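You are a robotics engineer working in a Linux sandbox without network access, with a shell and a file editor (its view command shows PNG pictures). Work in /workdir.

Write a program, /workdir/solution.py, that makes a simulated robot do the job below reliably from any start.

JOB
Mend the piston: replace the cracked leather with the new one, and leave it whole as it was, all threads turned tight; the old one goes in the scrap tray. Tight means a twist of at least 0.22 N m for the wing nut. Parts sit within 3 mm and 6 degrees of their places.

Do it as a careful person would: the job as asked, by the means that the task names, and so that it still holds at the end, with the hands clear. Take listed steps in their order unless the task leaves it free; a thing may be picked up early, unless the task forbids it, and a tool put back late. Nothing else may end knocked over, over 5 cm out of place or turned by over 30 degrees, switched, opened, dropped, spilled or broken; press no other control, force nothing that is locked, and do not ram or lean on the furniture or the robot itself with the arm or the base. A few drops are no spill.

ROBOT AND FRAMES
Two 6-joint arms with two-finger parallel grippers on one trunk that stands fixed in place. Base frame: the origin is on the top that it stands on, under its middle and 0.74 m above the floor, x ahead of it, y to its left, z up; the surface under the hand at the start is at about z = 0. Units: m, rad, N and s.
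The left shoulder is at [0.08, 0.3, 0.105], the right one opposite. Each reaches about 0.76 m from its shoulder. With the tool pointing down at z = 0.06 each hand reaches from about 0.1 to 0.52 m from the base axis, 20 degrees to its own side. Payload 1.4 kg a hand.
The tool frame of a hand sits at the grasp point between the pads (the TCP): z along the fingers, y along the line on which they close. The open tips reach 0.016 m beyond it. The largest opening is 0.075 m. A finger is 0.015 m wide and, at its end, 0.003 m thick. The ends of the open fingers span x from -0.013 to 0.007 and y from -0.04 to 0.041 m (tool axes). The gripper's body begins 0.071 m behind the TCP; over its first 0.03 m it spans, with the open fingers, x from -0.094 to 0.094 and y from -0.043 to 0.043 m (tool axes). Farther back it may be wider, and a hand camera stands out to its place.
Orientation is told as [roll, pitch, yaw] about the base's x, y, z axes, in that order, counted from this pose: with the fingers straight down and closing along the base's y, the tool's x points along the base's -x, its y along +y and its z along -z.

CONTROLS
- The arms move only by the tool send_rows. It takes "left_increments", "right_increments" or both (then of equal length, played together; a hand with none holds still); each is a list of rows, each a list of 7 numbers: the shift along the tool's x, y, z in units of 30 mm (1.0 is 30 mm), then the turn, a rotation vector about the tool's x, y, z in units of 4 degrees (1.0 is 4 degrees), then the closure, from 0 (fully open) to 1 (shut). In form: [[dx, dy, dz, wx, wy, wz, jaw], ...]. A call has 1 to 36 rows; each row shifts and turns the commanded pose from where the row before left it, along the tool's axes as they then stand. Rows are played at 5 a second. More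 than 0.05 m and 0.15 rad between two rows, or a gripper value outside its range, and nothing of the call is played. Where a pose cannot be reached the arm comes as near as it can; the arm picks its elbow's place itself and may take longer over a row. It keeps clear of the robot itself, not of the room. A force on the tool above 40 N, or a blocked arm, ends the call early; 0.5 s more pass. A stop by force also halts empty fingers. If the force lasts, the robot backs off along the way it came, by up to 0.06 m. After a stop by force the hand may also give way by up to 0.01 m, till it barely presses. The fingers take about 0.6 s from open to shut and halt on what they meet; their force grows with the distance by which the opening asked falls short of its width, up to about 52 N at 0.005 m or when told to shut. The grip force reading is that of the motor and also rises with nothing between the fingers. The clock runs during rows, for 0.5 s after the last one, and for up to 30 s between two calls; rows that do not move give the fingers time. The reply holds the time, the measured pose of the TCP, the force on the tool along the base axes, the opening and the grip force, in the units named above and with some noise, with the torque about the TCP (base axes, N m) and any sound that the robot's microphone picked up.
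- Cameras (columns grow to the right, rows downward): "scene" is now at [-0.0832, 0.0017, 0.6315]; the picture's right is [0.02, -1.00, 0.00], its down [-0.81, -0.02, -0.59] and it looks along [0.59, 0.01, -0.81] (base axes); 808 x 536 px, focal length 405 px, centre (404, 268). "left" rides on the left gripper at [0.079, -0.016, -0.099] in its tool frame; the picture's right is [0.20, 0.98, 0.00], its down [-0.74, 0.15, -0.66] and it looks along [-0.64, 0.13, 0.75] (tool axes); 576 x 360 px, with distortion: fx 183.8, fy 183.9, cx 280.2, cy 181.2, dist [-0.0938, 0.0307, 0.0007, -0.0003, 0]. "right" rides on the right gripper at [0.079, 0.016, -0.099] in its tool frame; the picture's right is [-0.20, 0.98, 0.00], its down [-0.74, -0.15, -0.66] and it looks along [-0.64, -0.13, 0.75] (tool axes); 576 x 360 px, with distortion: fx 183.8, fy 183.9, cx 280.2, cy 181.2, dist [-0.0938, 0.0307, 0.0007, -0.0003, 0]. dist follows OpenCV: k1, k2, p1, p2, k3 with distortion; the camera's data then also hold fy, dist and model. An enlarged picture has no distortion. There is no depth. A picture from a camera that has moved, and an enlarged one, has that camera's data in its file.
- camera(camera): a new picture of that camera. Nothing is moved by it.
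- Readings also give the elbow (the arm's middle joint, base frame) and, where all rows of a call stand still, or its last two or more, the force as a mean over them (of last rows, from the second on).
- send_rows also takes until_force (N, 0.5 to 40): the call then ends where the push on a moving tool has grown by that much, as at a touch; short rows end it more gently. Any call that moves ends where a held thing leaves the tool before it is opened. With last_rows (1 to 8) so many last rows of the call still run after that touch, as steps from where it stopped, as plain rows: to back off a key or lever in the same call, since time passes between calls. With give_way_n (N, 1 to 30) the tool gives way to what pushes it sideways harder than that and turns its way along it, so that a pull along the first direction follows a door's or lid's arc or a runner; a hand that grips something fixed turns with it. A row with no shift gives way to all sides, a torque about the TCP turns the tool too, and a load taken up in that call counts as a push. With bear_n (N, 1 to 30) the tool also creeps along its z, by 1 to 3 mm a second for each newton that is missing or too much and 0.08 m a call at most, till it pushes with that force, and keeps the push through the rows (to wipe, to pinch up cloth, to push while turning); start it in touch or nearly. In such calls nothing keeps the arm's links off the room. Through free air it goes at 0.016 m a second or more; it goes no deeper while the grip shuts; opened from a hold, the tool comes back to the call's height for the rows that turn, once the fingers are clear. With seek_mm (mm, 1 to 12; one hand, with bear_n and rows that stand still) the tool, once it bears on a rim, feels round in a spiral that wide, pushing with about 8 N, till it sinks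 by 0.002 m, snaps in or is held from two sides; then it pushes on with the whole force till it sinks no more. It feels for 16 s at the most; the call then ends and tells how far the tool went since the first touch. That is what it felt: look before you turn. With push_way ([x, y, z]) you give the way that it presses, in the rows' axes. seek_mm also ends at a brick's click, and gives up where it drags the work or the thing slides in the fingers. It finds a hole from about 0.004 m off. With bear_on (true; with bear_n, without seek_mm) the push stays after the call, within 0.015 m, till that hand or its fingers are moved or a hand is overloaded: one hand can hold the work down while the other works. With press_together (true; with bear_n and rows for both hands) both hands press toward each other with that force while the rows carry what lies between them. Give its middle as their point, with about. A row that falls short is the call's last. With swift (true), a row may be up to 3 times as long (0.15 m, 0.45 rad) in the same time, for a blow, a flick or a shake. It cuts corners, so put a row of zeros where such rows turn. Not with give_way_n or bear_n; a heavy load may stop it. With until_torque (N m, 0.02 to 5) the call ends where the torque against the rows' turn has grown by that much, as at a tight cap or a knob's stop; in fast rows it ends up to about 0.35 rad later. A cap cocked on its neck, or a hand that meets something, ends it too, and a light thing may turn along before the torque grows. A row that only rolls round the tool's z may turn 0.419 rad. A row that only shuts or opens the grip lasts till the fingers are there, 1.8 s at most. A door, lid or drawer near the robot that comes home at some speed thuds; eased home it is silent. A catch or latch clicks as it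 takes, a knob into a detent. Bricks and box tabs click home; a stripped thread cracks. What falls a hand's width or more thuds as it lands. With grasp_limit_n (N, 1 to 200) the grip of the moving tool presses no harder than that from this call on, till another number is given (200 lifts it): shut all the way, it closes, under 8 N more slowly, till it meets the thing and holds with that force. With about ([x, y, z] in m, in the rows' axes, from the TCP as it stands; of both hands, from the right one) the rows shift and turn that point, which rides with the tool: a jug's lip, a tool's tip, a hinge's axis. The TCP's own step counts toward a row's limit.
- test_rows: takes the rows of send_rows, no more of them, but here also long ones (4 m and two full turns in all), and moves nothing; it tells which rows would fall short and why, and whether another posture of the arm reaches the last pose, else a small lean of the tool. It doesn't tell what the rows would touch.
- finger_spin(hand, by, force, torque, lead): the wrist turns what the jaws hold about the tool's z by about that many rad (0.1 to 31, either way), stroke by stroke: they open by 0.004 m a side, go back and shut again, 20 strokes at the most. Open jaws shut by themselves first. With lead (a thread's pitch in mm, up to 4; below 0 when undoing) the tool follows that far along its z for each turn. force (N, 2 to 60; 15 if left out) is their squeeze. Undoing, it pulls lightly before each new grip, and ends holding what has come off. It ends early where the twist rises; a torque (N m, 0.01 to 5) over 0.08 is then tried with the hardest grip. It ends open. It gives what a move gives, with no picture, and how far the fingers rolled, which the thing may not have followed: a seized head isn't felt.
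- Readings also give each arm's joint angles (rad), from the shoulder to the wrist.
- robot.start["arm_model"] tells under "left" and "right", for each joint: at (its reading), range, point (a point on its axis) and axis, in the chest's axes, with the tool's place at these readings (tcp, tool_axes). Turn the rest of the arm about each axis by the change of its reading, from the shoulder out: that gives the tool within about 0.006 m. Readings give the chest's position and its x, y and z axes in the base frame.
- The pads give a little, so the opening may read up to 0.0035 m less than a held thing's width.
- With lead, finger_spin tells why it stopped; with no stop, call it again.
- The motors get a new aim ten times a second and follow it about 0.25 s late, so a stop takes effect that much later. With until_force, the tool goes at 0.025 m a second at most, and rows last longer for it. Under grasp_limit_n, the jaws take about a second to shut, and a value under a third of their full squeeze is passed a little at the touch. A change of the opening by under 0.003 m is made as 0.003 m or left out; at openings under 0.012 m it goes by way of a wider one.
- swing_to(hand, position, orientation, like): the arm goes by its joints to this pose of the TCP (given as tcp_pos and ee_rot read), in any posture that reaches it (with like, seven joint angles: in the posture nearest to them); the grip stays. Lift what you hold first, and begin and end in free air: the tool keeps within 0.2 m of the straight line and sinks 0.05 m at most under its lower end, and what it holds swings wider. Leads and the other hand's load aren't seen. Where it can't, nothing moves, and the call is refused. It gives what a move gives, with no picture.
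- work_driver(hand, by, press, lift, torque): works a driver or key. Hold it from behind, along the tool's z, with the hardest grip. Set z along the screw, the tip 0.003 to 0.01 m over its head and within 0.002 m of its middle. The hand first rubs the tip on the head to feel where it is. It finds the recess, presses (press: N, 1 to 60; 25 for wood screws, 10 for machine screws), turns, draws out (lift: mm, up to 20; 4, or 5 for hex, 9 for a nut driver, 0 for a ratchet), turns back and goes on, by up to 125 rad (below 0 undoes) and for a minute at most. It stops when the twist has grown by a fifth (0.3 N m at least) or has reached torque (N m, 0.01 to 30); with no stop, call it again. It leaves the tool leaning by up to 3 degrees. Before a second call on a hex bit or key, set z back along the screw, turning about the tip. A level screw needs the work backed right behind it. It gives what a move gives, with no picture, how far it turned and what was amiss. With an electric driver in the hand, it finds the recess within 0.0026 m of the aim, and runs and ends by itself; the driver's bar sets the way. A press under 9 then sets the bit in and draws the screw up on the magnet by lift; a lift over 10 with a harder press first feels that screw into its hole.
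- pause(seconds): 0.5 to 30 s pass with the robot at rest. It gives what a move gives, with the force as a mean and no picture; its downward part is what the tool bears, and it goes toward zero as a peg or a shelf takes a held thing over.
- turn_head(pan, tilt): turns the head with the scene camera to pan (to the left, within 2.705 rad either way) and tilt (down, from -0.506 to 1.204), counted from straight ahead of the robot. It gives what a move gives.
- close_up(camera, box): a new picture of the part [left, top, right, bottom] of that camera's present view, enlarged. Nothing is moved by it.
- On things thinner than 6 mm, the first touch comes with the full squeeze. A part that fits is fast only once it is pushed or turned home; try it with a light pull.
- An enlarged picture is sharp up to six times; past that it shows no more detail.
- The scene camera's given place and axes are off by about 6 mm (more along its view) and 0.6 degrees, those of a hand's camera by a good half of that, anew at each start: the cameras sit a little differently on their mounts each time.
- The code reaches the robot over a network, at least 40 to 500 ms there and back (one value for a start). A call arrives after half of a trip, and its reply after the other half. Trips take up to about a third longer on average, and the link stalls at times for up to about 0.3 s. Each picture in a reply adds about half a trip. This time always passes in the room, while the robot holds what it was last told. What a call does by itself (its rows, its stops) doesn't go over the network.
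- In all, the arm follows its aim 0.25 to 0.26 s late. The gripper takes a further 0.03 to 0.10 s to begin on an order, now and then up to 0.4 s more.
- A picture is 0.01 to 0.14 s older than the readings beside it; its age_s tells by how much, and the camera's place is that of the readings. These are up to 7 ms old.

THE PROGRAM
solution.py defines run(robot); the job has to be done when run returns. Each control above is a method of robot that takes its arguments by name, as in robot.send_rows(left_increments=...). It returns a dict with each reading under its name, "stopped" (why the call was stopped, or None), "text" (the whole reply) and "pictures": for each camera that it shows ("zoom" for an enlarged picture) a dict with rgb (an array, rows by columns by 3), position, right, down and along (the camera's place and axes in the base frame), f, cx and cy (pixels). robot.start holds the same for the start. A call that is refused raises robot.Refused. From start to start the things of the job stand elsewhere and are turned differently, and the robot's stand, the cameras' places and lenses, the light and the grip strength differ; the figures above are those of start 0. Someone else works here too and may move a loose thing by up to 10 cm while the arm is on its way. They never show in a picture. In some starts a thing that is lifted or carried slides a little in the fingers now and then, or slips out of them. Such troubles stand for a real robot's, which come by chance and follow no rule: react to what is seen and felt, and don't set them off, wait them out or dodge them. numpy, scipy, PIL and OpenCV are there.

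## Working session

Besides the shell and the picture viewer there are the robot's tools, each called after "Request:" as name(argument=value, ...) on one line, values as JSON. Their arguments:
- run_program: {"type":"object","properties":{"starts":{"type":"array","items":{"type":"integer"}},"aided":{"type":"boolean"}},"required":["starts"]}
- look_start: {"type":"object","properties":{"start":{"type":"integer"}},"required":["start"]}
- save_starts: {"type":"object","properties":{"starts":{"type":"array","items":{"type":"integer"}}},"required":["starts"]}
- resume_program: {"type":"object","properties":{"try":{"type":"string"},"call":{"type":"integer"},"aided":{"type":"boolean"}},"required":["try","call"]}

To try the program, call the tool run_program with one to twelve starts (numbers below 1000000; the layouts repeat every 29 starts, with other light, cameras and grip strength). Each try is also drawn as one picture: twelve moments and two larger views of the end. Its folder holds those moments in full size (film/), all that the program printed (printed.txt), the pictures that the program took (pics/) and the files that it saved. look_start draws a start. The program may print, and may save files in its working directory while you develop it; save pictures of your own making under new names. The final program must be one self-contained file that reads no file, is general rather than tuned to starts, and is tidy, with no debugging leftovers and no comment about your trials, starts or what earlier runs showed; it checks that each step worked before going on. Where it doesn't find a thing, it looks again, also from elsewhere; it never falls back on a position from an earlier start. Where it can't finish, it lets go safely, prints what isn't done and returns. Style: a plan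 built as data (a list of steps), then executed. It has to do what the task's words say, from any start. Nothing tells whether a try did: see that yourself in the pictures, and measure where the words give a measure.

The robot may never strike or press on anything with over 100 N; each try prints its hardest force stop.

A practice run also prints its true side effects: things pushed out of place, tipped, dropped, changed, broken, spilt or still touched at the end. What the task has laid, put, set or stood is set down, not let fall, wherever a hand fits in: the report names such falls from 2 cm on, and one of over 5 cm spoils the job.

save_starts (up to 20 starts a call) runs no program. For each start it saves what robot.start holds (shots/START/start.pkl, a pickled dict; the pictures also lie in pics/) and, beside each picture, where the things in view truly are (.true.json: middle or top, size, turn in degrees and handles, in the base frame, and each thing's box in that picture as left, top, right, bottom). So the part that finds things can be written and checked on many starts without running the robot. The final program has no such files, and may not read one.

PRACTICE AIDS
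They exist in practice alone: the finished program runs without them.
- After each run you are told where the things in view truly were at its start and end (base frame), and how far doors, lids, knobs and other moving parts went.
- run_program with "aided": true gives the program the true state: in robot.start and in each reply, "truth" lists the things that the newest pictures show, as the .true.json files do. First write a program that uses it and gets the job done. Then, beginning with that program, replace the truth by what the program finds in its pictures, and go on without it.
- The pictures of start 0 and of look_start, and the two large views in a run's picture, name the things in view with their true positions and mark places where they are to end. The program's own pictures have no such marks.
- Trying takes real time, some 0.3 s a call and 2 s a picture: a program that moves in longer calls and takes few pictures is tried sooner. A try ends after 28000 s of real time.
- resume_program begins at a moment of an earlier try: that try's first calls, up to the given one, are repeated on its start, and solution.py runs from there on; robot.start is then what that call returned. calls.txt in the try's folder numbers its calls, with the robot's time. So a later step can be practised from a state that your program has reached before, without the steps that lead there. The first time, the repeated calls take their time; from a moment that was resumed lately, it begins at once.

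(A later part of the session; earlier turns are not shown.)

```bash
cd /workdir/dev && wc -l c[1-9]_*.py && cat c1_base.py c2_vision.py
```

```text
  101 c1_base.py
  281 c2_vision.py
  127 c3_parts.py
  247 c4_arm.py
  200 c5_bench.py
  604 c6_job.py
 1560 total
"""Mend the piston: strip its rod, swap the cracked leather for the new one, build it up again."""
from contextlib import suppress
from dataclasses import dataclass, replace
from functools import lru_cache
from itertools import product

import cv2
import numpy as np
from scipy.spatial.distance import cdist
from scipy.spatial.transform import Rotation

MM = 1e-3
DEG = np.pi / 180
X, Y, Z = np.eye(3)
TOOL_DOWN = np.diag([-1.0, 1.0, -1.0])


class Trouble(Exception):
    """A step did not work out."""


class Stopped(Trouble):
    """A move ended early."""


class Missing(Trouble):
    """A search of the whole table found nothing."""


class Wedged(Trouble):
    """A part lies where the fingers cannot get at it."""


# ---------------------------------------------------------------- geometry

def norm(v):
    return float(np.linalg.norm(v))


def unit(v):
    return v / np.maximum(np.linalg.norm(v, axis=-1, keepdims=True), 1e-12)


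def rotation(vector):
    return Rotation.from_rotvec(vector).as_matrix()


def rotvec(matrix):
    return Rotation.from_matrix(matrix).as_rotvec()


def angle(a, b):
    return float(np.arctan2(norm(np.cross(a, b)), a @ b))


def swing(a, b):
    """The shortest rotation that takes direction a to direction b."""
    return rotation(unit(np.cross(a, b)) * angle(a, b))


def wrap(value, period=2 * np.pi):
    return (value + period / 2) % period - period / 2


class Pose:
    """A rigid frame with origin p and axes R."""

    def __init__(self, p=(0, 0, 0), R=np.eye(3)):
        self.p, self.R = np.array(p, float), np.array(R, float)

    def __matmul__(self, other):
        return Pose(self(other.p), self.R @ other.R)

    def __call__(self, points):
        return np.asarray(points) @ self.R.T + self.p

    @property
    def axis(self):
        return self.R[:, 2]

    def inverse(self):
        return Pose(-self.R.T @ self.p, self.R.T)

    def shifted(self, by):
        return Pose(self.p + by, self.R)

    def raised(self, height):
        return self.shifted(self.axis * height)

    def turned(self, matrix, about):
        return Pose(about + matrix @ (self.p - about), matrix @ self.R)

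    def toward(self, other, share):
        return Pose(self.p + (other.p - self.p) * share,
                    self.R @ rotation(rotvec(self.R.T @ other.R) * share))


def spun(degrees):
    return Pose(R=rotation(Z * degrees * DEG))


# ---------------------------------------------------------------- seeing

class Shape:
    """Edge model, in mm: turned profiles (radius, height), a pair of flat wings, free lines."""
    CELL = 0.1
    WING = 2.0

    def __init__(self, profiles=(), wing=None, lines=(), step=1.2):
        self.profiles = [np.array(p, float) for p in profiles]
        self.round = wing is None and not lines
        self.step = step
        self.solid = self._raster(self.profiles)
        self.wing = None if wing is None else self._raster([np.array(wing, float)])
        lines = list(lines)
        if wing is not None:
            lines += [[(side * r, face * self.WING, z) for r, z in wing] for side in (-1, 1) for face in (-1, 1)]
        edges = [self._line(a, b) for line in lines for a, b in zip(line, line[1:])]
        edges += [self._circle(r, z) for p in self.profiles for r, z in p if r > 0]
        self.fixed = np.vstack(edges)

    def _raster(self, polygons):
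        cells = np.zeros((1800, 320), np.uint8)
        for polygon in polygons:
            cv2.fillPoly(cells, [np.round((polygon + [0, 1]) / self.CELL).astype(np.int32)], 1)
        return cv2.erode(cells, np.ones((5, 5), np.uint8)) > 0

    def _line(self, a, b):
        a, b = np.array(a, float), np.array(b, float)
        n = max(2, int(norm(b - a) / self.step))
        return np.c_[a + np.outer((np.arange(n) + 0.5) / n, b - a), np.tile(unit(b - a), (n, 1))]

    def _circle(self, r, z):
        t = np.linspace(0, 2 * np.pi, max(30, int(2 * np.pi * r / self.step)), endpoint=False)
        return np.c_[r * np.cos(t), r * np.sin(t), z + 0 * t, -np.sin(t), np.cos(t), 0 * t]

    def _outlines(self, eye):
        distance, bearing = np.hypot(*eye[:2]), np.arctan2(eye[1], eye[0])
        for profile in self.profiles:
            for (r0, z0), (r1, z1) in zip(profile, profile[1:]):
                if z1 - z0 > 1.5:
                    cosine = (r0 + (r1 - r0) / (z1 - z0) * (eye[2] - z0)) / max(distance, 1e-6)
                    if abs(cosine) < 1:
                        for t in (bearing + np.arccos(cosine), bearing - np.arccos(cosine)):
                            yield self._line((r0 * np.cos(t), r0 * np.sin(t), z0), (r1 * np.cos(t), r1 * np.sin(t), z1))

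    def _radius(self, x, y):
        return np.hypot(x, y)

    def _inside(self, cells, r, z):
        return cells[np.clip(((z + 1) / self.CELL).astype(int), 0, cells.shape[0] - 1),
                     np.clip((r / self.CELL).astype(int), 0, cells.shape[1] - 1)]

    def hides(self, points, eye):
        """Which of the points (m, own frame) lie behind this shape, as seen from eye."""
        reach = np.r_[np.arange(0.5, 8, 0.5), np.arange(8, 90, 1.5)]
        x, y, z = np.moveaxis(points[:, None] / MM + unit(eye - points)[:, None] * reach[:, None], 2, 0)
        hit = self._inside(self.solid, self._radius(x, y), z)
        if self.wing is not None:
            hit |= (abs(y) < self.WING - 0.2) & self._inside(self.wing, abs(x), z)
        return hit.any(1)

    def edges(self, eye):
        """Points (m) and directions of the edges that show from eye."""
        edges = np.vstack([self.fixed, *self._outlines(eye / MM)])
        edges = edges[~self.hides(edges[:, :3] * MM, eye)]
        return edges[:, :3] * MM, edges[:, 3:]


class Basin(Shape):
    """A profile that runs round a rectangle instead of an axis; core is half its length and width."""

    def __init__(self, profile, core, step):
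        self.core = np.array(core)
        super().__init__([profile], step=step)
        self.round = False

    def _circle(self, r, z):
        corners = [(*(self.core * signs + r * np.array([np.cos(t), np.sin(t)])), z)
                   for k, signs in enumerate([(1, 1), (-1, 1), (-1, -1), (1, -1)]) for t in np.linspace(k, k + 1, 4) * np.pi / 2]
        return np.vstack([self._line(a, b) for a, b in zip(corners, corners[1:] + corners[:1])])

    def _outlines(self, eye):
        return []

    def _radius(self, x, y):
        return np.hypot(np.maximum(abs(x) - self.core[0], 0), np.maximum(abs(y) - self.core[1], 0))


class View:
    """A picture with its camera; the camera's z looks along, x is right and y is down."""

    def __init__(self, picture, shift=0.0):
        axes = np.array([picture["right"], picture["down"], picture["along"]], float).T
        self.camera = Pose(np.array(picture["position"]) + shift, Rotation.from_matrix(axes).as_matrix())
        self.f, self.centre = picture["f"], np.array([picture["cx"], picture["cy"]]) - 0.5
        self.dist = picture.get("dist", (0, 0))
        self.rgb = np.asarray(picture["rgb"])
        self.size = np.array(self.rgb.shape[1::-1])
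        self.image = cv2.GaussianBlur(self.rgb.astype(np.float32), (0, 0), 0.8)
        self.covers = []
        self._directions = None

    def project(self, points):
        v = self.camera.inverse()(points)
        flat = v[..., :2] / np.maximum(v[..., 2:], 1e-3)
        r2 = np.minimum((flat ** 2).sum(-1, keepdims=True), 6)
        return self.centre + self.f * flat * (1 + self.dist[0] * r2 + self.dist[1] * r2 ** 2)

    def shows(self, pixels, margin=4):
        return ((pixels > margin) & (pixels < self.size - 1 - margin)).all(-1)

    def sample(self, pixels):
        pixels = pixels.astype(np.float32)
        return cv2.remap(self.image, pixels[..., 0], pixels[..., 1], cv2.INTER_LINEAR, borderMode=cv2.BORDER_REPLICATE)

    def warmth(self, points):
        """How much redder the picture is at these points than on the whole."""
        here, whole = [np.median(colours.reshape(-1, 3), 0) + 4 for colours in (self.sample(self.project(points)[None]), self.image[::8, ::8])]
        return float(np.log(here[0] / here[2] * whole[2] / whole[0]))

    def directions(self):
        """Per pixel, the direction of the edge there as a doubled angle, weighted by its clearness."""
        if self._directions is None:
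            image = cv2.GaussianBlur(np.sqrt(self.image + 4), (0, 0), 0.7)
            gx, gy = cv2.Sobel(image, cv2.CV_32F, 1, 0) / 8, cv2.Sobel(image, cv2.CV_32F, 0, 1) / 8
            xx, yy, xy = (gx * gx).sum(2), (gy * gy).sum(2), (gx * gy).sum(2)
            total = xx + yy + 0.12 ** 2
            self._directions = cv2.GaussianBlur(np.dstack([(xx - yy) / total, 2 * xy / total]), (0, 0), 1.5)
        return self._directions

    def outline(self, shape, pose):
        """The shape's edges that show here: their points in space, pixels and pixel normals."""
        points, tangents = shape.edges(pose.inverse()(self.camera.p))
        points, tangents = pose(points), tangents @ pose.R.T
        pixels = self.project(points)
        keep = self.shows(pixels)
        for cover, at in self.covers:
            keep &= ~cover.hides(at.inverse()(points), at.inverse()(self.camera.p))
        points, pixels = points[keep], pixels[keep]
        along = unit(self.project(points + tangents[keep] * 1e-4) - pixels)
        return points, pixels, np.c_[-along[:, 1], along[:, 0]]

    def match(self, pixels, normals, reach):
        """How far along each normal the nearest edge of the picture lies, and how clear it is."""
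        steps = np.arange(-np.ceil(2 * reach) - 1, np.ceil(2 * reach) + 1.1, 0.5)
        line = pixels[:, None] + normals[:, None] * steps[:, None]
        across = np.c_[normals[:, 1], -normals[:, 0]][:, None]
        colours = sum(self.sample(line + across * k) for k in (-2, 0, 2)) / 3
        slope = np.linalg.norm(colours[:, 2:] - colours[:, :-2], axis=2)
        a, b, c = slope[:, :-2], slope[:, 1:-1], slope[:, 2:]
        strength = np.where((b >= c) & (b > a), b, 0) / (2 * np.sqrt(colours[:, 2:-2].mean(2) + 4))
        best = (strength / (strength + 0.3) * np.exp(-0.5 * (steps[2:-2] / reach) ** 2)).argmax(1)
        pick = np.arange(len(best)), best
        fine = np.clip(0.5 * (a - c)[pick] / np.minimum((a - 2 * b + c)[pick], -1e-6), -0.5, 0.5)
        return steps[2:-2][best] + 0.5 * fine, np.clip((strength[pick] - 0.08) / 0.2, 0, 1)


def search(view, shape, guesses, reach, depths=(0,)):
    """Slide each guess over the picture by up to reach; gives (score, pose), best first."""
    field, found = view.directions(), []
    for guess in guesses:
        points, _, normals = view.outline(shape, guess)
        if len(points) < max(20, len(shape.fixed) / 10):
            continue
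        sight = points.mean(0) - view.camera.p
        doubled = np.c_[normals[:, 0] ** 2 - normals[:, 1] ** 2, 2 * normals[:, 0] * normals[:, 1]]
        for depth in depths:
            back = unit(sight) * depth
            scale = (sight + back) @ view.camera.axis / view.f
            span = int(min(reach / scale, 300)) + 1
            pixels = np.round(view.project(points + back)).astype(int)
            low, high = pixels.min(0), pixels.max(0) + 1
            template = np.zeros((*(high - low)[::-1], 2), np.float32)
            np.add.at(template, tuple((pixels - low).T[::-1]), doubled)
            move = np.array([[1, 0, span - low[0]], [0, 1, span - low[1]]], np.float32)
            window = cv2.warpAffine(field, move, tuple(int(v) for v in high - low + 2 * span), flags=cv2.INTER_NEAREST)
            _, score, _, where = cv2.minMaxLoc(cv2.matchTemplate(window, template, cv2.TM_CCORR))
            slide = view.camera.R[:, :2] @ (np.array(where) - span) * scale
            found.append((score / len(points), guess.shifted(back + slide)))
    return sorted(found, key=lambda entry: -entry[0])


def refine(views, shape, pose, tilt=10 * DEG, reaches=(5, 3, 2, 1.5, 1.2)):
    """Fit the shape's edges to those of the pictures; gives the share that agrees, and the pose.

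    tilt tells how far the axis is expected to differ from that of the given pose."""
    first, share = pose, 0.0
    for reach in reaches:
        outlines = [(view, *view.outline(shape, pose)) for view in views]
        outlines = [entry for entry in outlines if len(entry[1])]
        if sum(len(entry[1]) for entry in outlines) < 20:
            return 0.0, pose
        middle = np.vstack([entry[1] for entry in outlines]).mean(0)
        rows = []
        for view, points, pixels, normals in outlines:
            shift = np.stack([((view.project(points + e * 1e-5) - pixels) * normals).sum(1) for e in np.eye(3)], 1) / 1e-5
            rows.append(np.c_[shift, np.cross(points - middle, shift) @ pose.R, np.c_[view.match(pixels, normals, reach)]])
        rows = np.vstack(rows)
        jacobian, miss, clear = rows[:, :6], rows[:, 6], rows[:, 7]
        stiff = np.array([1e4, 1e4, 1e4, 10 / tilt ** 2, 10 / tilt ** 2, 1e12 if shape.round else 100])
        pull = stiff * np.r_[0, 0, 0, rotvec(pose.R.T @ first.R)[:2], 0]
        change = np.zeros(6)
        for _ in range(5):
            weighted = jacobian.T * clear / (1 + ((miss - jacobian @ change) / (reach / 2)) ** 2)
            change = np.linalg.solve(weighted @ jacobian + np.diag(stiff), weighted @ miss + pull)
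        pose = pose.turned(rotation(pose.R @ change[3:]), middle).shifted(change[:3])
        share = float((clear * (abs(miss - jacobian @ change) < 1)).mean())
    return share, pose


def distinct(found, count, least):
    """The first poses of a search that differ from one another."""
    kept = []
    for _, pose in found:
        if len(kept) < count and all(norm(pose.p - other.p) + 0.03 * norm(pose.R - other.R) > least for other in kept):
            kept.append(pose)
    return kept


def locate(view, shape, guesses, reach, depth, tilt=10 * DEG):
    """Find the shape within reach (across the view) and depth (along it) of one of the guesses."""
    def depths(span):
        return np.linspace(-span, span, 2 * int(np.ceil(span / 0.005)) + 1)

    def best_of(found):
        poses = [pose for _, pose in found[:2]] + distinct(found, 4, 0.004)[1:]
        return max([refine([view], shape, pose, tilt) for pose in poses], key=lambda fit: fit[0], default=(0.0, guesses[0]))

    found = search(view, shape, guesses, reach, depths(depth))
    if reach > 0.015:
        found = search(view, shape, distinct(found, 5, reach / 3), reach / 2, depths(depth / 2))
    share, pose = best_of(found)
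    if len(guesses) > 1 and not shape.round:
        pose = pose.turned(swing(pose.axis, max((guess.axis for guess in guesses), key=pose.axis.dot)), pose.p)
        return best_of(search(view, shape, [pose @ spun(turn) for turn in range(-9, 10, 2)], 0.003, depths(0.003)))
    return share, pose


def grid(middle, reach, spacing):
    """Points on the table, as far from the middle as reach tells for x and y."""
    xs, ys = [np.linspace(m - r, m + r, int(np.ceil(2 * r / spacing - 1e-6)) + 1) for m, r in zip(middle, reach)]
    return np.array([(x, y, 0) for x in xs for y in ys])


def grounded(view, pose, stance):
    """The pose, moved along the line of sight till it has the stance on the table."""
    eye = view.camera.p
    return Pose(eye + (pose.p - eye) * (eye[2] - stance.p[2]) / (eye[2] - pose.p[2]), stance.R)


def scan(view, shape, stances, middle, reach, spacing):
    """Where the shape may stand on the table around a point; gives poses, the likeliest first."""
    places = grid(middle, reach, spacing)
    places = places[view.shows(view.project(places))]
    rough = [(score, grounded(view, pose, stance)) for stance in stances
             for score, pose in search(view, shape, [stance.shifted(place) for place in places], 0.6 * spacing)]
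    kept = distinct(sorted(rough, key=lambda entry: -entry[0]), 16, 0.012)
    fits = [refine([view], shape, pose, 4 * DEG) for _, pose in search(view, shape, kept, 0.008)[:8]]
    return [pose for share, pose in sorted(fits, key=lambda fit: -fit[0]) if share > 0.4]


class Camera:
    """One of the robot's cameras; shift tells how far it sits from where it is said to be."""

    def __init__(self, robot, name):
        self.robot, self.name = robot, name
        self.whole = View(robot.start["pictures"][name])
        self.shift = np.zeros(3)

    def zoom(self, points, margin):
        """An enlarged picture that holds these points, with a margin (m) around them."""
        whole = self.whole
        pad = margin * whole.f / np.linalg.norm(points - whole.camera.p, axis=1).min()
        pixels = whole.project(points)
        low, high = np.clip([pixels.min(0) - pad, pixels.max(0) + pad], 0, whole.size)
        half = whole.size / 2 * np.clip(((high - low) / whole.size).max(), 1 / 6, 0.9)
        middle = np.clip((low + high) / 2, half, whole.size - half)
        box = [int(round(v)) for v in (*(middle - half), *(middle + half))]
        return View(self.robot.close_up(camera=self.name, box=box)["pictures"]["zoom"], self.shift)
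```

```bash
cd /workdir/dev && cat c3_parts.py c4_arm.py
```

```text
# ---------------------------------------------------------------- the things

SURE = 0.45     # the share of a thing's edges that has to agree with a picture


@dataclass(frozen=True)
class Grip:
    """How a part is held. Heights count from its foot, sideways offsets from its axis."""
    width: float                # the opening while it is held
    tips: float                 # height of the fingertips
    opening: float              # before and after
    force: float = 40
    give: float = 0.004         # how far the opening may be from the width
    aside: float = 0.0
    tilt: float = 20 * DEG
    shrink: float = 0.0         # how much smaller the squeezed part looks


def balls(points, radius):
    return np.c_[points, np.full(len(points), radius)]


def column(foot, radius, height):
    return balls(np.linspace(foot, foot + Z * height, int(height / radius) + 2), radius)


def clearance(a, b):
    return float((cdist(a[:, :3], b[:, :3]) - a[:, 3:] - b[:, 3]).min())


class Thing:
    """Something to look for and keep clear of; turns lists the ways it may stand, about the vertical."""

    def __init__(self, name, shape, turns=(0,), bulk=np.zeros((0, 4)), sure=SURE):
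        self.name, self.shape, self.sure = name, shape, sure
        self.points = shape.fixed[::max(1, len(shape.fixed) // 120), :3] * MM
        self.height = shape.fixed[:, 2].max() * MM
        self.bulk = np.vstack([balls(self.points, 0.001), bulk])
        self.stances, self.fallen = [spun(turn) for turn in turns], []

    def bulk_at(self, pose):
        return np.c_[pose(self.bulk[:, :3]), self.bulk[:, 3]]

    def base(self, pose):
        """The point under the thing's middle, as low as its lowest edge."""
        return np.r_[pose(Z * self.height / 2)[:2], pose(self.points)[:, 2].min()]

    def lift(self, pose):
        """How far the thing at this pose floats over the table."""
        return float(self.base(pose)[2] - self.points[:, 2].min())


class Part(Thing):
    """A turned part: its sections as (radius, height) in mm, and the height of its foot on the rod.

    It may fall over by any of the given angles; it is then taken with the second grip."""

    def __init__(self, name, profiles, seat, grip, falls=(), fallen_grip=None, weight=0.0, wing=None, sure=SURE):
        step = min(1.2, np.vstack(profiles)[:, 0].max() / 16)
        super().__init__(name, Shape(profiles, wing, step=step), range(0, 180, 12) if wing else (0,), sure=sure)
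        self.profiles, self.seat, self.weight = profiles, seat, weight
        self.grip, self.fallen_grip = grip, fallen_grip
        lying = [spun(turn) @ Pose(R=rotation(X * fall * DEG)) for fall in falls for turn in range(0, 360 if fall < 180 else 1, 20)]
        self.fallen = [pose.shifted(-self.base(pose)) for pose in lying]

    def flipped(self, pose):
        """The frame at the part's other end."""
        return pose @ Pose(Z * self.height, rotation(X * np.pi))

    def handle(self, pose):
        """The upright frame that a grip on the part counts from."""
        if upright(pose):
            return pose
        x, y, z = pose(Z * self.fallen_grip.tips)
        return Pose((x, y, max(z - 0.004, self.base(pose)[2] + 0.003) - self.fallen_grip.tips))


def upright(pose):
    return pose.axis[2] > 0.8


CUP = np.array([(5.5, 0), (25.3, 0), (27.5, 2.3), (28.5, 15), (25.5, 15), (24, 3.3), (5.5, 3.3)])
SPOOL = np.array([(5.5, 1), (6.5, 0), (21, 0), (22.5, 2), (22.5, 6), (15, 11), (15, 20.5), (24, 23), (24, 30), (5.5, 30)])
SQUASH = Grip(0.033, 0.005, 0.075, force=8, give=0.025, tilt=25 * DEG)       # across a leather
PULL = replace(SQUASH, width=0.052, tips=0.002, force=25, give=0.007)        # the same, while it clings to the seat
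PINCH = Grip(0.0036, 0.007, 0.024, give=0.002, aside=0.0265, tilt=35 * DEG)  # on its wall
RUBBER = Grip(0.0425, 0.0045, 0.068, force=9, give=0.003, shrink=0.023)
OLD = Part("cracked leather", [CUP], 0.066, PINCH, [180], SQUASH, sure=0.3)
NEW = Part("new leather", [CUP], 0.066, PINCH, [180], SQUASH)
SEAT = Part("valve seat", [SPOOL], 0.069, Grip(0.047, 0.019, 0.072, force=50),
            [86, 180], Grip(0.046, 0.0265, 0.072, force=50), weight=3.0)
PAIR = Part("valve seat in the cracked leather", [CUP, SPOOL + [0, 3]], 0.066, replace(SEAT.grip, tips=0.022),
            [104, 180], Grip(0.05, 0.0295, 0.075, force=50, give=0.008), weight=3.1)
DISC = Part("valve disc", [[(5.5, 0), (22, 0), (22, 9), (5.5, 9)]], 0.099, RUBBER, [90], RUBBER)
WEIGHT = Part("valve weight", [[(5.5, 0), (18.5, 0), (20.5, 2), (20.5, 8), (14, 14), (14, 21), (13, 22), (5.5, 22)]], 0.108,
              Grip(0.027, 0.014, 0.055), [117, 180], Grip(0.04, 0.005, 0.066, force=50), weight=1.3)
COLLAR = Part("collar", [[(5.5, 0), (9.8, 0), (10.5, 0.7), (10.5, 11.3), (9.8, 12), (5.5, 12)]], 0.130,
              Grip(0.020, 0.003, 0.048), [90], Grip(0.020, 0.006, 0.046))
NUT = Part("wing nut", [[(5.25, 0), (12, 0), (9.5, 13), (5.25, 13)]], 0.142, Grip(0.023, 0.002, 0.052),
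           [101, 124], Grip(0.048, 0.016, 0.072, give=0.006), wing=[(11.3, 4), (24, 11.5), (25, 22), (18.5, 24), (9.5, 13)])

ROD = [(0, 57.5), (24, 57.5), (24, 66), (5, 66), (5, 135), (5, 148.5), (4, 149), (4, 152), (0, 152)]
ROD_TOP = 0.152
PITCH = 0.0015
THREAD = np.linspace(NUT.seat, ROD_TOP, 3)      # heights that the nut may have on the rod
VISE = Thing("vise", Shape(lines=[[(33, 59.5, 8), (-33, 59.5, 8), (-33, -59.5, 8), (33, -59.5, 8), (33, 59.5, 8)]], step=3), range(0, 180, 6),
             np.vstack([balls([(x, y, 0.022) for x in (-0.007, 0.007) for y in (-0.014, 0, 0.014)], 0.02), column(Z * 0.04, 0.006, 0.11)]))


@lru_cache(None)
def piston_with(*parts):
    """The rod with these parts on it; only what is round is looked for."""
    profiles = [np.array(profile) + [0, part.seat / MM] for part in parts for profile in part.profiles]
    return Thing("piston", Shape([ROD] + profiles), bulk=np.vstack([VISE.bulk] + [column(Z * 0.157, 0.025, 0)] * (NUT in parts)), sure=0.35)


TRAY = Thing("scrap tray", Basin([(0, 0), (11.3, 1), (12, 23), (9.2, 23.7), (8, 4.5), (0, 4)], (58, 38), step=2.5), turns=range(0, 180, 9))
TRAY_INSIDE = np.array([0.067, 0.047])
TRAY_FLOOR = 0.004
LEAFLET = Thing("leaflet", Shape(lines=[[(0, -210, 2), (0, 210, 2), (152, 210, 265), (152, -210, 265), (0, -210, 2)]], step=8),
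                turns=range(-32, 33, 4),
                bulk=balls([(0.008 + 0.152 * up, y, 0.265 * up) for up in np.linspace(0, 1, 16) for y in np.linspace(-0.2, 0.2, 21)], 0.012))
FINGERS = Thing("fingers", Shape(lines=[[(6.1, s * 45.4, -13), (7.4, s * 39.1, 12.3), (7.4, s * 37.5, 12.3), (-4.2, s * 37.7, 13.7),
                                         (-16, s * 37.5, -0.4)] for s in (-1, 1)], step=0.4))
TIP = np.array([0.0015, 0, 0.013])      # between the fingertips, in the tool's frame


# ---------------------------------------------------------------- moving

def hand_axes(heading, tilt=0.0, up=Z):
    """Tool axes with the fingers down, leaning toward the heading, and the camera behind them."""
    return swing(Z, up) @ rotation(Z * heading) @ rotation(-Y * tilt) @ TOOL_DOWN


def gripping(pose, grip, heading):
    """The tool's pose for this grip on a part at this pose; its upper end counts as its top."""
    R = hand_axes(heading, grip.tilt, pose.axis)
    return Pose(pose([0, 0, grip.tips]) - R @ (TIP + Y * grip.aside), R)


class Arm:
    """One arm with its gripper and hand camera. All poses are in the frame of its own readings."""
    JOINTS = [0, 1, 3, 4, 5, 6]
    FRICTION = np.array([6, 10, 11, 8, 6, 4]) * 1e-3    # how far each joint trails its command, rad
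    STIFFNESS = np.array([80, 80, 80, 10, 10, 10])      # N m per rad
    OPEN = 0.075
    FINGER = np.array([(1, 2, 9, 6), (-3, 7, -8, 11), (-6, 16, -30, 19), (-8, 28, -58, 29)]) * MM
    BODY = np.array([(x, y, -78, 10) for x in np.linspace(-88, 88, 14) for y in np.linspace(-37, 37, 6)]
                    + [(x, y, -94, 18) for x in np.linspace(-78, 78, 6) for y in (-27, 27)] + [(0, 0, -130, 40), (0, 0, -170, 40)]) * MM
    LEAN = 36       # degrees that the hand can tilt at the table, with its body clear of it

    def __init__(self, robot, side, hints):
        self.robot, self.side, self.hints = robot, side, hints
        start = robot.start
        model, chest = start["arm_model"][side], np.array(start["chest position"])
        self.rest, self.range = np.array(model["at"])[self.JOINTS], np.array(model["range"])[self.JOINTS]
        self.pivots, self.axes = np.array(model["point"])[self.JOINTS] + chest, unit(np.array(model["axis"])[self.JOINTS])
        self.rest_pose = Pose(model["tcp"] + chest, Rotation.from_matrix(np.array(model["tool_axes"]).T).as_matrix())
        self.base = self.pivots[0] * [1, 1, 0]
        self.outward = np.sign(self.base[1])
        self.other = None
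        self.barred = []                # poses that could not be reached
        self.part = self.held = None    # what it holds, and that part's pose in the tool's frame
        self.square = False             # that part was seen to sit in the fingers as its own grip has it
        self.read(start)
        self.command, self.adrift, self.aside = self.pose, False, False
        self.bias, self.friction, self.way = np.zeros(6), self.FRICTION, np.zeros(6)
        self.closure, self.opening = 0.0, self.OPEN
        self.camera = Camera(robot, side)
        self.mount = self.pose.inverse() @ self.camera.whole.camera
        self.mount_error = np.zeros(3)

    def read(self, reply):
        side = self.side
        self.pose = Pose(reply[f"{side}_tcp_pos"], Rotation.from_euler("xyz", reply[f"{side}_ee_rot"]).as_matrix() @ TOOL_DOWN)
        self.joints = self.solve(self.pose, np.array(reply[f"{side}_joint angles"])[self.JOINTS])
        self.torque = np.array(reply[f"{side}_wrist_torque"])
        self.gap = reply[f"{side}_finger_gap"]

    def zoom(self, points, margin):
        self.camera.whole.camera = self.pose @ self.mount.shifted(self.mount_error)
        self.camera.shift = self.pose.R @ self.mount_error
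        return self.camera.zoom(points, margin)

    def bearing(self, point):
        return float(np.arctan2(*(point - self.base)[1::-1]))

    def forward(self, joints):
        """The tool's pose at these joint angles, its Jacobian, and the joints' places."""
        frame, pivots, axes = Pose(), [], []
        turns = Rotation.from_rotvec(self.axes * (joints - self.rest)[:, None]).as_matrix()
        for pivot, axis, turn in zip(self.pivots, self.axes, turns):
            pivots.append(frame(pivot))
            axes.append(frame.R @ axis)
            frame = frame @ Pose(pivot - turn @ pivot, turn)
        pose = frame @ self.rest_pose
        return pose, np.c_[np.cross(axes, pose.p - np.array(pivots)), axes].T, pivots

    def solve(self, pose, joints=None):
        """The joint angles for a pose, near the given ones; NaN where there are none."""
        if joints is None:
            joints = self.rest + np.eye(6)[0] * self.axes[0, 2] * self.bearing(pose([0, 0, -0.1]))
        for _ in range(25):
            now, jacobian, _ = self.forward(joints)
            error = np.r_[pose.p - now.p, rotvec(pose.R @ now.R.T)]
            if norm(error) < 1e-5:
                return joints
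            step = np.linalg.solve(jacobian.T @ jacobian + 1e-6 * np.eye(6), jacobian.T @ error)
            joints = joints + step / max(1, abs(step).max() / 0.4)
        return joints * np.nan

    def sag(self, joints):
        """The lead that the joints need to bear what the hand holds."""
        if not self.part:
            return np.zeros(6)
        pose, jacobian, _ = self.forward(joints)
        return jacobian.T @ np.r_[Z, np.cross(pose.R @ TIP, Z)] * self.part.weight / self.STIFFNESS

    def slack(self, joints):
        """How far the joint that is nearest to its end stays from it."""
        if np.isnan(joints).any():
            return -1.0
        joints = joints + self.sag(joints)
        return float(np.minimum(joints - self.range[:, 0], self.range[:, 1] - joints).min())

    def within_reach(self, pose):
        """The pose, leant outward about the fingertips as far as the wrist needs it."""
        axis = unit(np.cross(pose.p - self.base, Z))
        for lean in np.r_[0:10, 10:50:4] * DEG:
            leant = pose.turned(rotation(axis * lean), pose(TIP / 2))
            if self.slack(self.solve(leant)) > 0.03:
                return leant
        raise Trouble("a pose is out of reach")

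    def placing(self, frame, heading):
        """The tool's pose that stands the held part on the frame, with that end up which faces the hand."""
        held = self.held if self.held.axis[2] < 0 else self.part.flipped(self.held)
        R = hand_axes(heading, 0, frame.axis)
        R = swing(R @ held.axis, frame.axis) @ R
        return Pose(frame.p - R @ held.p, R)

    def resting(self, spot):
        """Tool poses that rest the held part on the spot, as nearly upright as the hand can get it."""
        axis = self.held.axis * (-np.sign(self.held.axis[2]) if self.part is OLD else 1)
        tilt = max(np.arange(-self.LEAN, self.LEAN + 1) * DEG, key=lambda tilt: (hand_axes(0, tilt) @ axis)[2])
        R = hand_axes(0, tilt)
        stands = angle(R @ axis, Z) < 12 * DEG
        R = swing(R @ axis, Z) @ R if stands else R
        turns = (0, 15, -15, 45, -45) if stands and tilt > -5 * DEG else (90, -90, 75, -75)
        axes = [Pose(R=rotation(Z * (self.bearing(spot) + turn * DEG)) @ R) for turn in turns]
        return [pose.shifted(spot - self.part.base(pose @ self.held)) for pose in axes]

    def bulk(self, joints, gap):
        """Balls that cover the hand with what it holds, the forearm, and the upper arm."""
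        pose, _, pivots = self.forward(joints)
        finger = self.FINGER + [0, gap / 2, 0, 0]
        hand = np.vstack([finger, finger * [1, -1, 1, 1], self.BODY, [*self.mount.p, 0.024]]
                         + ([self.part.bulk_at(self.held)[::3]] if self.part else []))
        return (np.c_[pose(hand[:, :3]), hand[:, 3]], balls([*np.linspace(pivots[2], pivots[3], 6), pivots[4]], 0.04),
                balls(np.linspace(pivots[1], pivots[2], 10), 0.048))

    def room(self, joints, gap, obstacles, floor=0.0):
        """How far the arm stays from the obstacles, from itself and from the table."""
        hand, forearm, upper_arm = self.bulk(joints, gap)
        own = np.vstack([hand, forearm])
        return min(clearance(own, obstacles), clearance(hand, upper_arm), float((own[:, 2] - own[:, 3]).min()) - floor)

    def play(self, commands, **options):
        """Play commanded poses as rows."""
        poses = [self.command]
        for command in commands:
            start = poses[-1]
            n = int(max(norm(command.p - start.p) / 0.048, norm(rotvec(start.R.T @ command.R)) / 0.148)) + 1
            poses += [start.toward(command, k / n) for k in range(1, n + 1)]
        for first in range(0, len(poses) - 1, 36):
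            batch = poses[first:first + 37]
            steps = [a.inverse() @ b for a, b in zip(batch, batch[1:])]
            rows = [[float(v) for v in (*step.p / 0.03, *rotvec(step.R) / (4 * DEG), self.closure)] for step in steps]
            reply = self.robot.send_rows(**{f"{self.side}_increments": rows}, **options)
            self.read(reply)
            self.other.read(reply)
            self.command, short = batch[-1], "out of reach" in reply["text"]
            trouble = reply["stopped"] or short and "the arm fell short"
            if short or trouble and "force" in trouble:
                self.barred.append(batch[-1])
            for arm in (self, self.other):
                if trouble:
                    arm.command, arm.adrift = arm.pose, True
            if self.part and self.gap < min(0.4 * self.part.grip.width, 0.006):
                trouble = f"the {self.part.name} slipped from the fingers"
                self.hints[self.part], self.part = self.pose.p, None
            if trouble:
                raise Stopped(trouble)

    def resync(self):
        """After a stop, give the command a known pose again. The hand has to be in free air."""
        if self.adrift:
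            pose, like = self.pose, np.zeros(7)
            like[self.JOINTS] = self.joints
            with suppress(self.robot.Refused):
                self.read(self.robot.swing_to(hand=self.side, position=pose.p.tolist(), like=like.tolist(),
                                              orientation=Rotation.from_matrix(pose.R @ TOOL_DOWN).as_euler("xyz").tolist()))
                self.command, self.adrift = pose, False

    def follow(self, path, free=False):
        """Go through the joint angles, leading each joint by its friction and its load.

        If the hand is free, touching nothing, the error that is left corrects these leads."""
        commands, last = [], self.joints
        for joints in path:
            moving = abs(joints - last) > 7e-4
            self.way, last = np.where(moving, np.sign(joints - last), self.way), np.where(moving, joints, last)
            aim = joints + self.sag(joints) + self.bias + self.friction * self.way
            commands.append(self.forward(np.clip(aim, self.range[:, 0] + 0.002, self.range[:, 1] - 0.002))[0])
        self.play(commands + commands[-1:])
        if free:
            goal = self.forward(path[-1])[0]
            if norm(goal(TIP) - self.pose(TIP)) > 0.016:
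                self.barred.append(goal)
                raise Stopped("the hand met something")
            error = np.nan_to_num(path[-1] - self.joints)
            self.bias = np.clip(self.bias + 0.6 * np.clip(error, -0.025, 0.025), -0.045, 0.045)
            self.friction = np.clip(self.friction + 0.25 * np.clip(error, -0.005, 0.005) * self.way, 0.4 * self.FRICTION, 1.8 * self.FRICTION)

    def line(self, goals, joints, step=0.02):
        """Joint angles along straight lines through the goals."""
        path, start = [], self.forward(joints)[0]
        for goal in goals:
            n = int(max(norm(goal.p - start.p) / step, norm(rotvec(start.R.T @ goal.R)) / 0.14)) + 1
            for k in range(1, n + 1):
                joints = self.solve(start.toward(goal, k / n), joints)
                if self.slack(joints) < -0.1:
                    raise Trouble("a pose is out of reach")
                path.append(joints)
            start = goal
        return path

    def move(self, *goals, step=0.005, free=False):
        self.follow(self.line(goals, self.joints, step), free)

    def relax(self):
        """Stop pressing on whatever the hand touches."""
        self.way = np.zeros(6)
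        self.move(self.pose)

    def sweep(self, joints, goal):
        """Joint angles that change evenly, from the given ones to those of a pose."""
        last = self.solve(goal)
        if self.slack(last) < 0:
            raise Trouble("a pose is out of reach")
        n = int(max(norm(goal.p - self.forward(joints)[0].p) / 0.02, abs(last - joints).max() / 0.1)) + 1
        return list(np.linspace(joints, last, n + 1)[1:])

    def route(self, goal, height, straight):
        """Joint angles that rise to the height, straight or turning the hand, swing over and sink to the goal."""
        first, last = [self.within_reach(pose.shifted(Z * (height - pose.p[2]))) if pose.p[2] < height else pose
                       for pose in (self.pose if straight else Pose(self.pose.p, goal.R), goal)]
        path = self.line([first], self.joints) if straight else self.sweep(self.joints, first)
        path += self.sweep(path[-1], last)
        return path + self.line([goal], path[-1])

    def open(self, opening=None):
        """Open the fingers; by default as far as they were before they shut."""
        self.opening = opening or self.opening
        self.closure, self.part = 1 - self.opening / self.OPEN, None
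        self.play([self.command] * 2)

    def shut(self, grip):
        self.closure = 1.0
        self.play([self.command] * 2, grasp_limit_n=grip.force)
        if abs(self.gap - grip.width) > grip.give:
            raise Trouble("the fingers did not close on the part")
```

```bash
cd /workdir/dev && cat c5_bench.py
```

```text
# ---------------------------------------------------------------- the bench

def headings(middle, widest=120):
    """Headings about a middle one, the nearest first."""
    return [middle + turn * DEG for turn in sorted(range(-widest, widest + 1, 15), key=abs)]


def apart(a, b):
    return norm((a - b)[:2])


class Bench:
    """What stands where, how to find it, and how to get about between the things."""
    AMPLE, SCANT = 0.025, 0.008     # room around the hand

    def __init__(self, robot):
        self.places = {}    # poses of the things that are known to be on the table
        self.hints = {}     # where things were last
        self.arms = left, right = Arm(robot, "left", self.hints), Arm(robot, "right", self.hints)
        left.other, right.other = right, left
        self.head = Camera(robot, "scene")
        self.stack = [PAIR, DISC, WEIGHT, COLLAR, NUT]
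        self.rod = None

    @property
    def piston(self):
        return piston_with(*self.stack)

    def obstacles(self, ignore=None):
        """Balls that cover the head's mast, the arms' feet and all that stands on the table."""
        things = {**self.places, **({self.piston: self.rod} if self.rod else {})}
        feet = [balls(arm.base + np.outer(np.linspace(-0.09, 0.09, 9), Y), 0.06) for arm in self.arms]
        return np.vstack([column(np.zeros(3), 0.052, 0.6), *feet] + [thing.bulk_at(pose) for thing, pose in things.items() if thing is not ignore])

    def choose(self, arm, options, poses, gap, obstacles=None, floor=-0.06, least=SCANT):
        """The first option whose tool poses are well in reach and have ample room, else the best; and its room."""
        obstacles, best = self.obstacles() if obstacles is None else obstacles, (None, least)
        for option in options:
            room = self.AMPLE
            for pose in poses(option):
                joints = arm.solve(pose)
                barred = any(norm(pose.p - bar.p) < 0.05 and norm(pose.R - bar.R) < 0.15 for bar in arm.barred)
                room = -1.0 if barred or arm.slack(joints) < 0.04 else min(room, 0.2 * arm.slack(joints))
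                if room > best[1]:
                    room = min(room, arm.room(joints, gap, obstacles, floor))
                if room <= best[1]:
                    break
            else:
                best = option, room
                if room == self.AMPLE:
                    break
        return best

    def go(self, arm, goal):
        """Go to a pose through free air, no higher than it takes."""
        arm.resync()
        arm.aside, other = False, arm.other
        obstacles, best = np.vstack([self.obstacles(), *other.bulk(other.joints, other.gap)]), (-1.0, None)
        for straight, height in product((True, False), (0.0, 0.07, 0.11, 0.15, 0.19, 0.22, 0.25, 0.29)):
            try:
                path = arm.route(goal, height, straight)
            except Trouble:
                continue
            rooms = [arm.room(joints, arm.gap, obstacles) for joints in path]
            spare = min(rooms) - min(self.AMPLE, rooms[0], rooms[-1])
            if spare > -0.003:
                return arm.follow(path, free=True)
            if min(rooms) > max(best[0], self.SCANT):
                best = min(rooms), path
        if best[1] is None:
            raise Trouble("no free way for the arm")
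        arm.follow(best[1], free=True)

    def retire(self, arm):
        """Take the hand aside, high over the table."""
        if not arm.aside:
            heading = arm.outward * 25 * DEG
            self.go(arm, Pose(arm.base + rotation(Z * heading) @ (0.21, 0, 0.16), hand_axes(heading, 15 * DEG)))
            arm.aside = True

    def travel(self, arm, goal):
        """Go to a pose, once the other hand has made way."""
        self.retire(arm.other)
        self.go(arm, goal)

    def see(self, arm, thing, guess, reach=0.006, stances=(Pose(),)):
        """Take a close picture of the thing, and give its pose."""
        view = arm.zoom(guess(thing.points), reach + 0.05 * (thing is TRAY))
        view.covers = [(arm.part.shape, arm.pose @ arm.held)] if arm.part else []
        share, pose = locate(view, thing.shape, [guess @ stance for stance in stances], reach, reach)
        if share < thing.sure:
            raise Trouble(f"the {thing.name} is not where it was expected")
        return pose

    def look_out(self, arm, point, turn):
        """Bring the hand camera to where it overlooks the table around a point; tells whether it could."""
        def poses(heading):
            return [Pose(point + rotation(Z * heading) @ (-0.09, 0, height), hand_axes(heading, 8 * DEG))]

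        for height in (0.14, 0.19):
            heading, _ = self.choose(arm, headings(arm.bearing(point) + turn, 30), poses, arm.gap)
            if heading is not None:
                with suppress(Trouble):
                    self.travel(arm, poses(heading)[0])
                    return True
        return False

    def outlooks(self, hint):
        """Bring one camera after the other into place; yields it with the area that it is to search."""
        def from_hands(point, turn):
            for arm in sorted(self.arms, key=lambda each: (each.part is not None, apart(each.base, point))):
                if self.look_out(arm, point, turn):
                    yield arm, point, (0.12, 0.12), 0.04
                    return

        table = (0.28, 0.0), (0.21, 0.48), 0.06
        if hint is not None:
            yield from from_hands(hint * [1, 1, 0], 0)
        yield self.head, *table
        for arm in self.arms:
            self.retire(arm)
        yield self.head, *table
        tiles = sorted(grid((0.32, 0), (0.2, 0.5), 0.2), key=lambda tile: 0 if hint is None else apart(tile, hint))
        for tile in tiles:
            yield self.head, tile, (0.12, 0.12), 0.06
        for turn in (0, 50 * DEG, -50 * DEG):
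            for tile in tiles:
                yield from from_hands(tile, turn)

    def may_stand(self, thing, pose, view):
        """Whether a thing that seems to be there is on the table, and not another thing or a picture of one."""
        eye, foot = view.camera.p, grounded(view, pose, Pose()).p
        if LEAFLET in self.places and cdist(np.linspace(eye, foot, 100), self.places[LEAFLET](LEAFLET.bulk[:, :3])).min() < 0.017:
            return False
        if thing in (OLD, NEW) and (view.warmth(pose(thing.points * [0.8, 0.8, 1])) > 0.2) != (thing is NEW):
            return False
        if thing is TRAY and self.rod and apart(foot, self.rod.p) < 0.07:
            return False
        return abs(thing.lift(pose)) < 0.045 and all(apart(pose.p, other.p) > 0.025 for known, other in self.places.items() if known is not TRAY)

    def find(self, thing):
        """Search the table for a thing, and give its pose."""
        for camera, middle, reach, spacing in self.outlooks(self.hints.get(thing)):
            view, fits = camera.zoom(grid(middle, reach, spacing), 0.03), []
            guesses = scan(view, thing.shape, thing.stances + thing.fallen, middle, reach, spacing)
            for guess in [guess for guess in guesses if self.may_stand(thing, guess, view)][:4]:
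                close = camera.zoom(guess(thing.points), 0.012 + 0.05 * (thing is TRAY))
                share, pose = locate(close, thing.shape, [guess], 0.012, 0.02)
                if share > thing.sure + 0.12 and self.may_stand(thing, pose, view):
                    fits.append((share, pose))
            if fits:
                pose = max(fits, key=lambda fit: fit[0])[1]
                return grounded(view, pose, pose.shifted(-Z * thing.lift(pose))) if camera is self.head else pose
        raise Missing(f"the {thing.name} is nowhere to be seen")

    def place_of(self, thing):
        if thing not in self.places:
            self.places[thing] = self.find(thing)
        return self.places[thing]

    def confirm(self, arm, thing, reach, stances=(Pose(),)):
        """See a thing again where it was; if it has gone, it will be searched for."""
        guess = self.places.pop(thing)
        self.hints[thing] = guess.p
        self.places[thing] = self.see(arm, thing, guess, reach, stances)
        return self.places[thing]

    def free_spot(self, arm, taker):
        """The pose in which the arm sets down what it holds on a clear spot, where the taker can get it."""
        obstacles = self.obstacles()
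        low = obstacles[obstacles[:, 2] < 0.08] * [1, 1, 0, 1]
        spots = sorted(grid((0.28, 0), (0.12, 0.5), 0.02), key=lambda spot: apart(spot, self.rod.p) + 0.7 * apart(spot, taker.base))
        for clear in (0.08, 0.06, 0.045):
            for spot in spots:
                if clearance(balls([spot], 0), low) > clear and all(0.2 < apart(spot, each.base) < 0.45 for each in (arm, taker)):
                    goal, room = self.choose(arm, arm.resting(spot), lambda pose: [pose], arm.opening, obstacles)
                    if room > 0.25 * clear:
                        pose = goal @ arm.held if upright(goal @ arm.held) else Pose(spot)
                        if self.best_grip(taker, arm.part, pose, arm.part.grip)[1] > 0.25 * clear:
                            return goal
        raise Trouble("no free spot on the table")

    def best_grip(self, arm, part, pose, grip, heading=None, least=SCANT):
        """The side and heading for taking a part off the table with this grip, and the room that they leave."""
        heading = arm.bearing(pose.p) if heading is None else heading
        along = np.cross(pose.R[:, 0], Z) if part is NUT else pose.axis
        along = np.arctan2(along[1], along[0])
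        if abs(pose.axis[2]) < 0.8:     # on its side: the hand comes from its top end
            top = along + np.pi * (np.cos(np.arctan2(pose.axis[1], pose.axis[0]) - along) < 0)
            ways = [top + np.pi * (grip.tilt > 0)]
        elif part is NUT:
            ways = sorted([along + turn * DEG for turn in (90, -90)], key=lambda way: abs(wrap(way - heading)))
        else:
            ways = headings(heading)
        obstacles = self.obstacles(part)
        return self.choose(arm, [(replace(grip, aside=aside), way) for way in ways for aside in {grip.aside, -grip.aside}],
                           lambda option: [gripping(part.handle(pose).raised(lift), *option) for lift in (0, 0.03, 0.06)], grip.opening,
                           obstacles[obstacles[:, 2] + obstacles[:, 3] > part.base(pose)[2] + 0.005], least=least)
```

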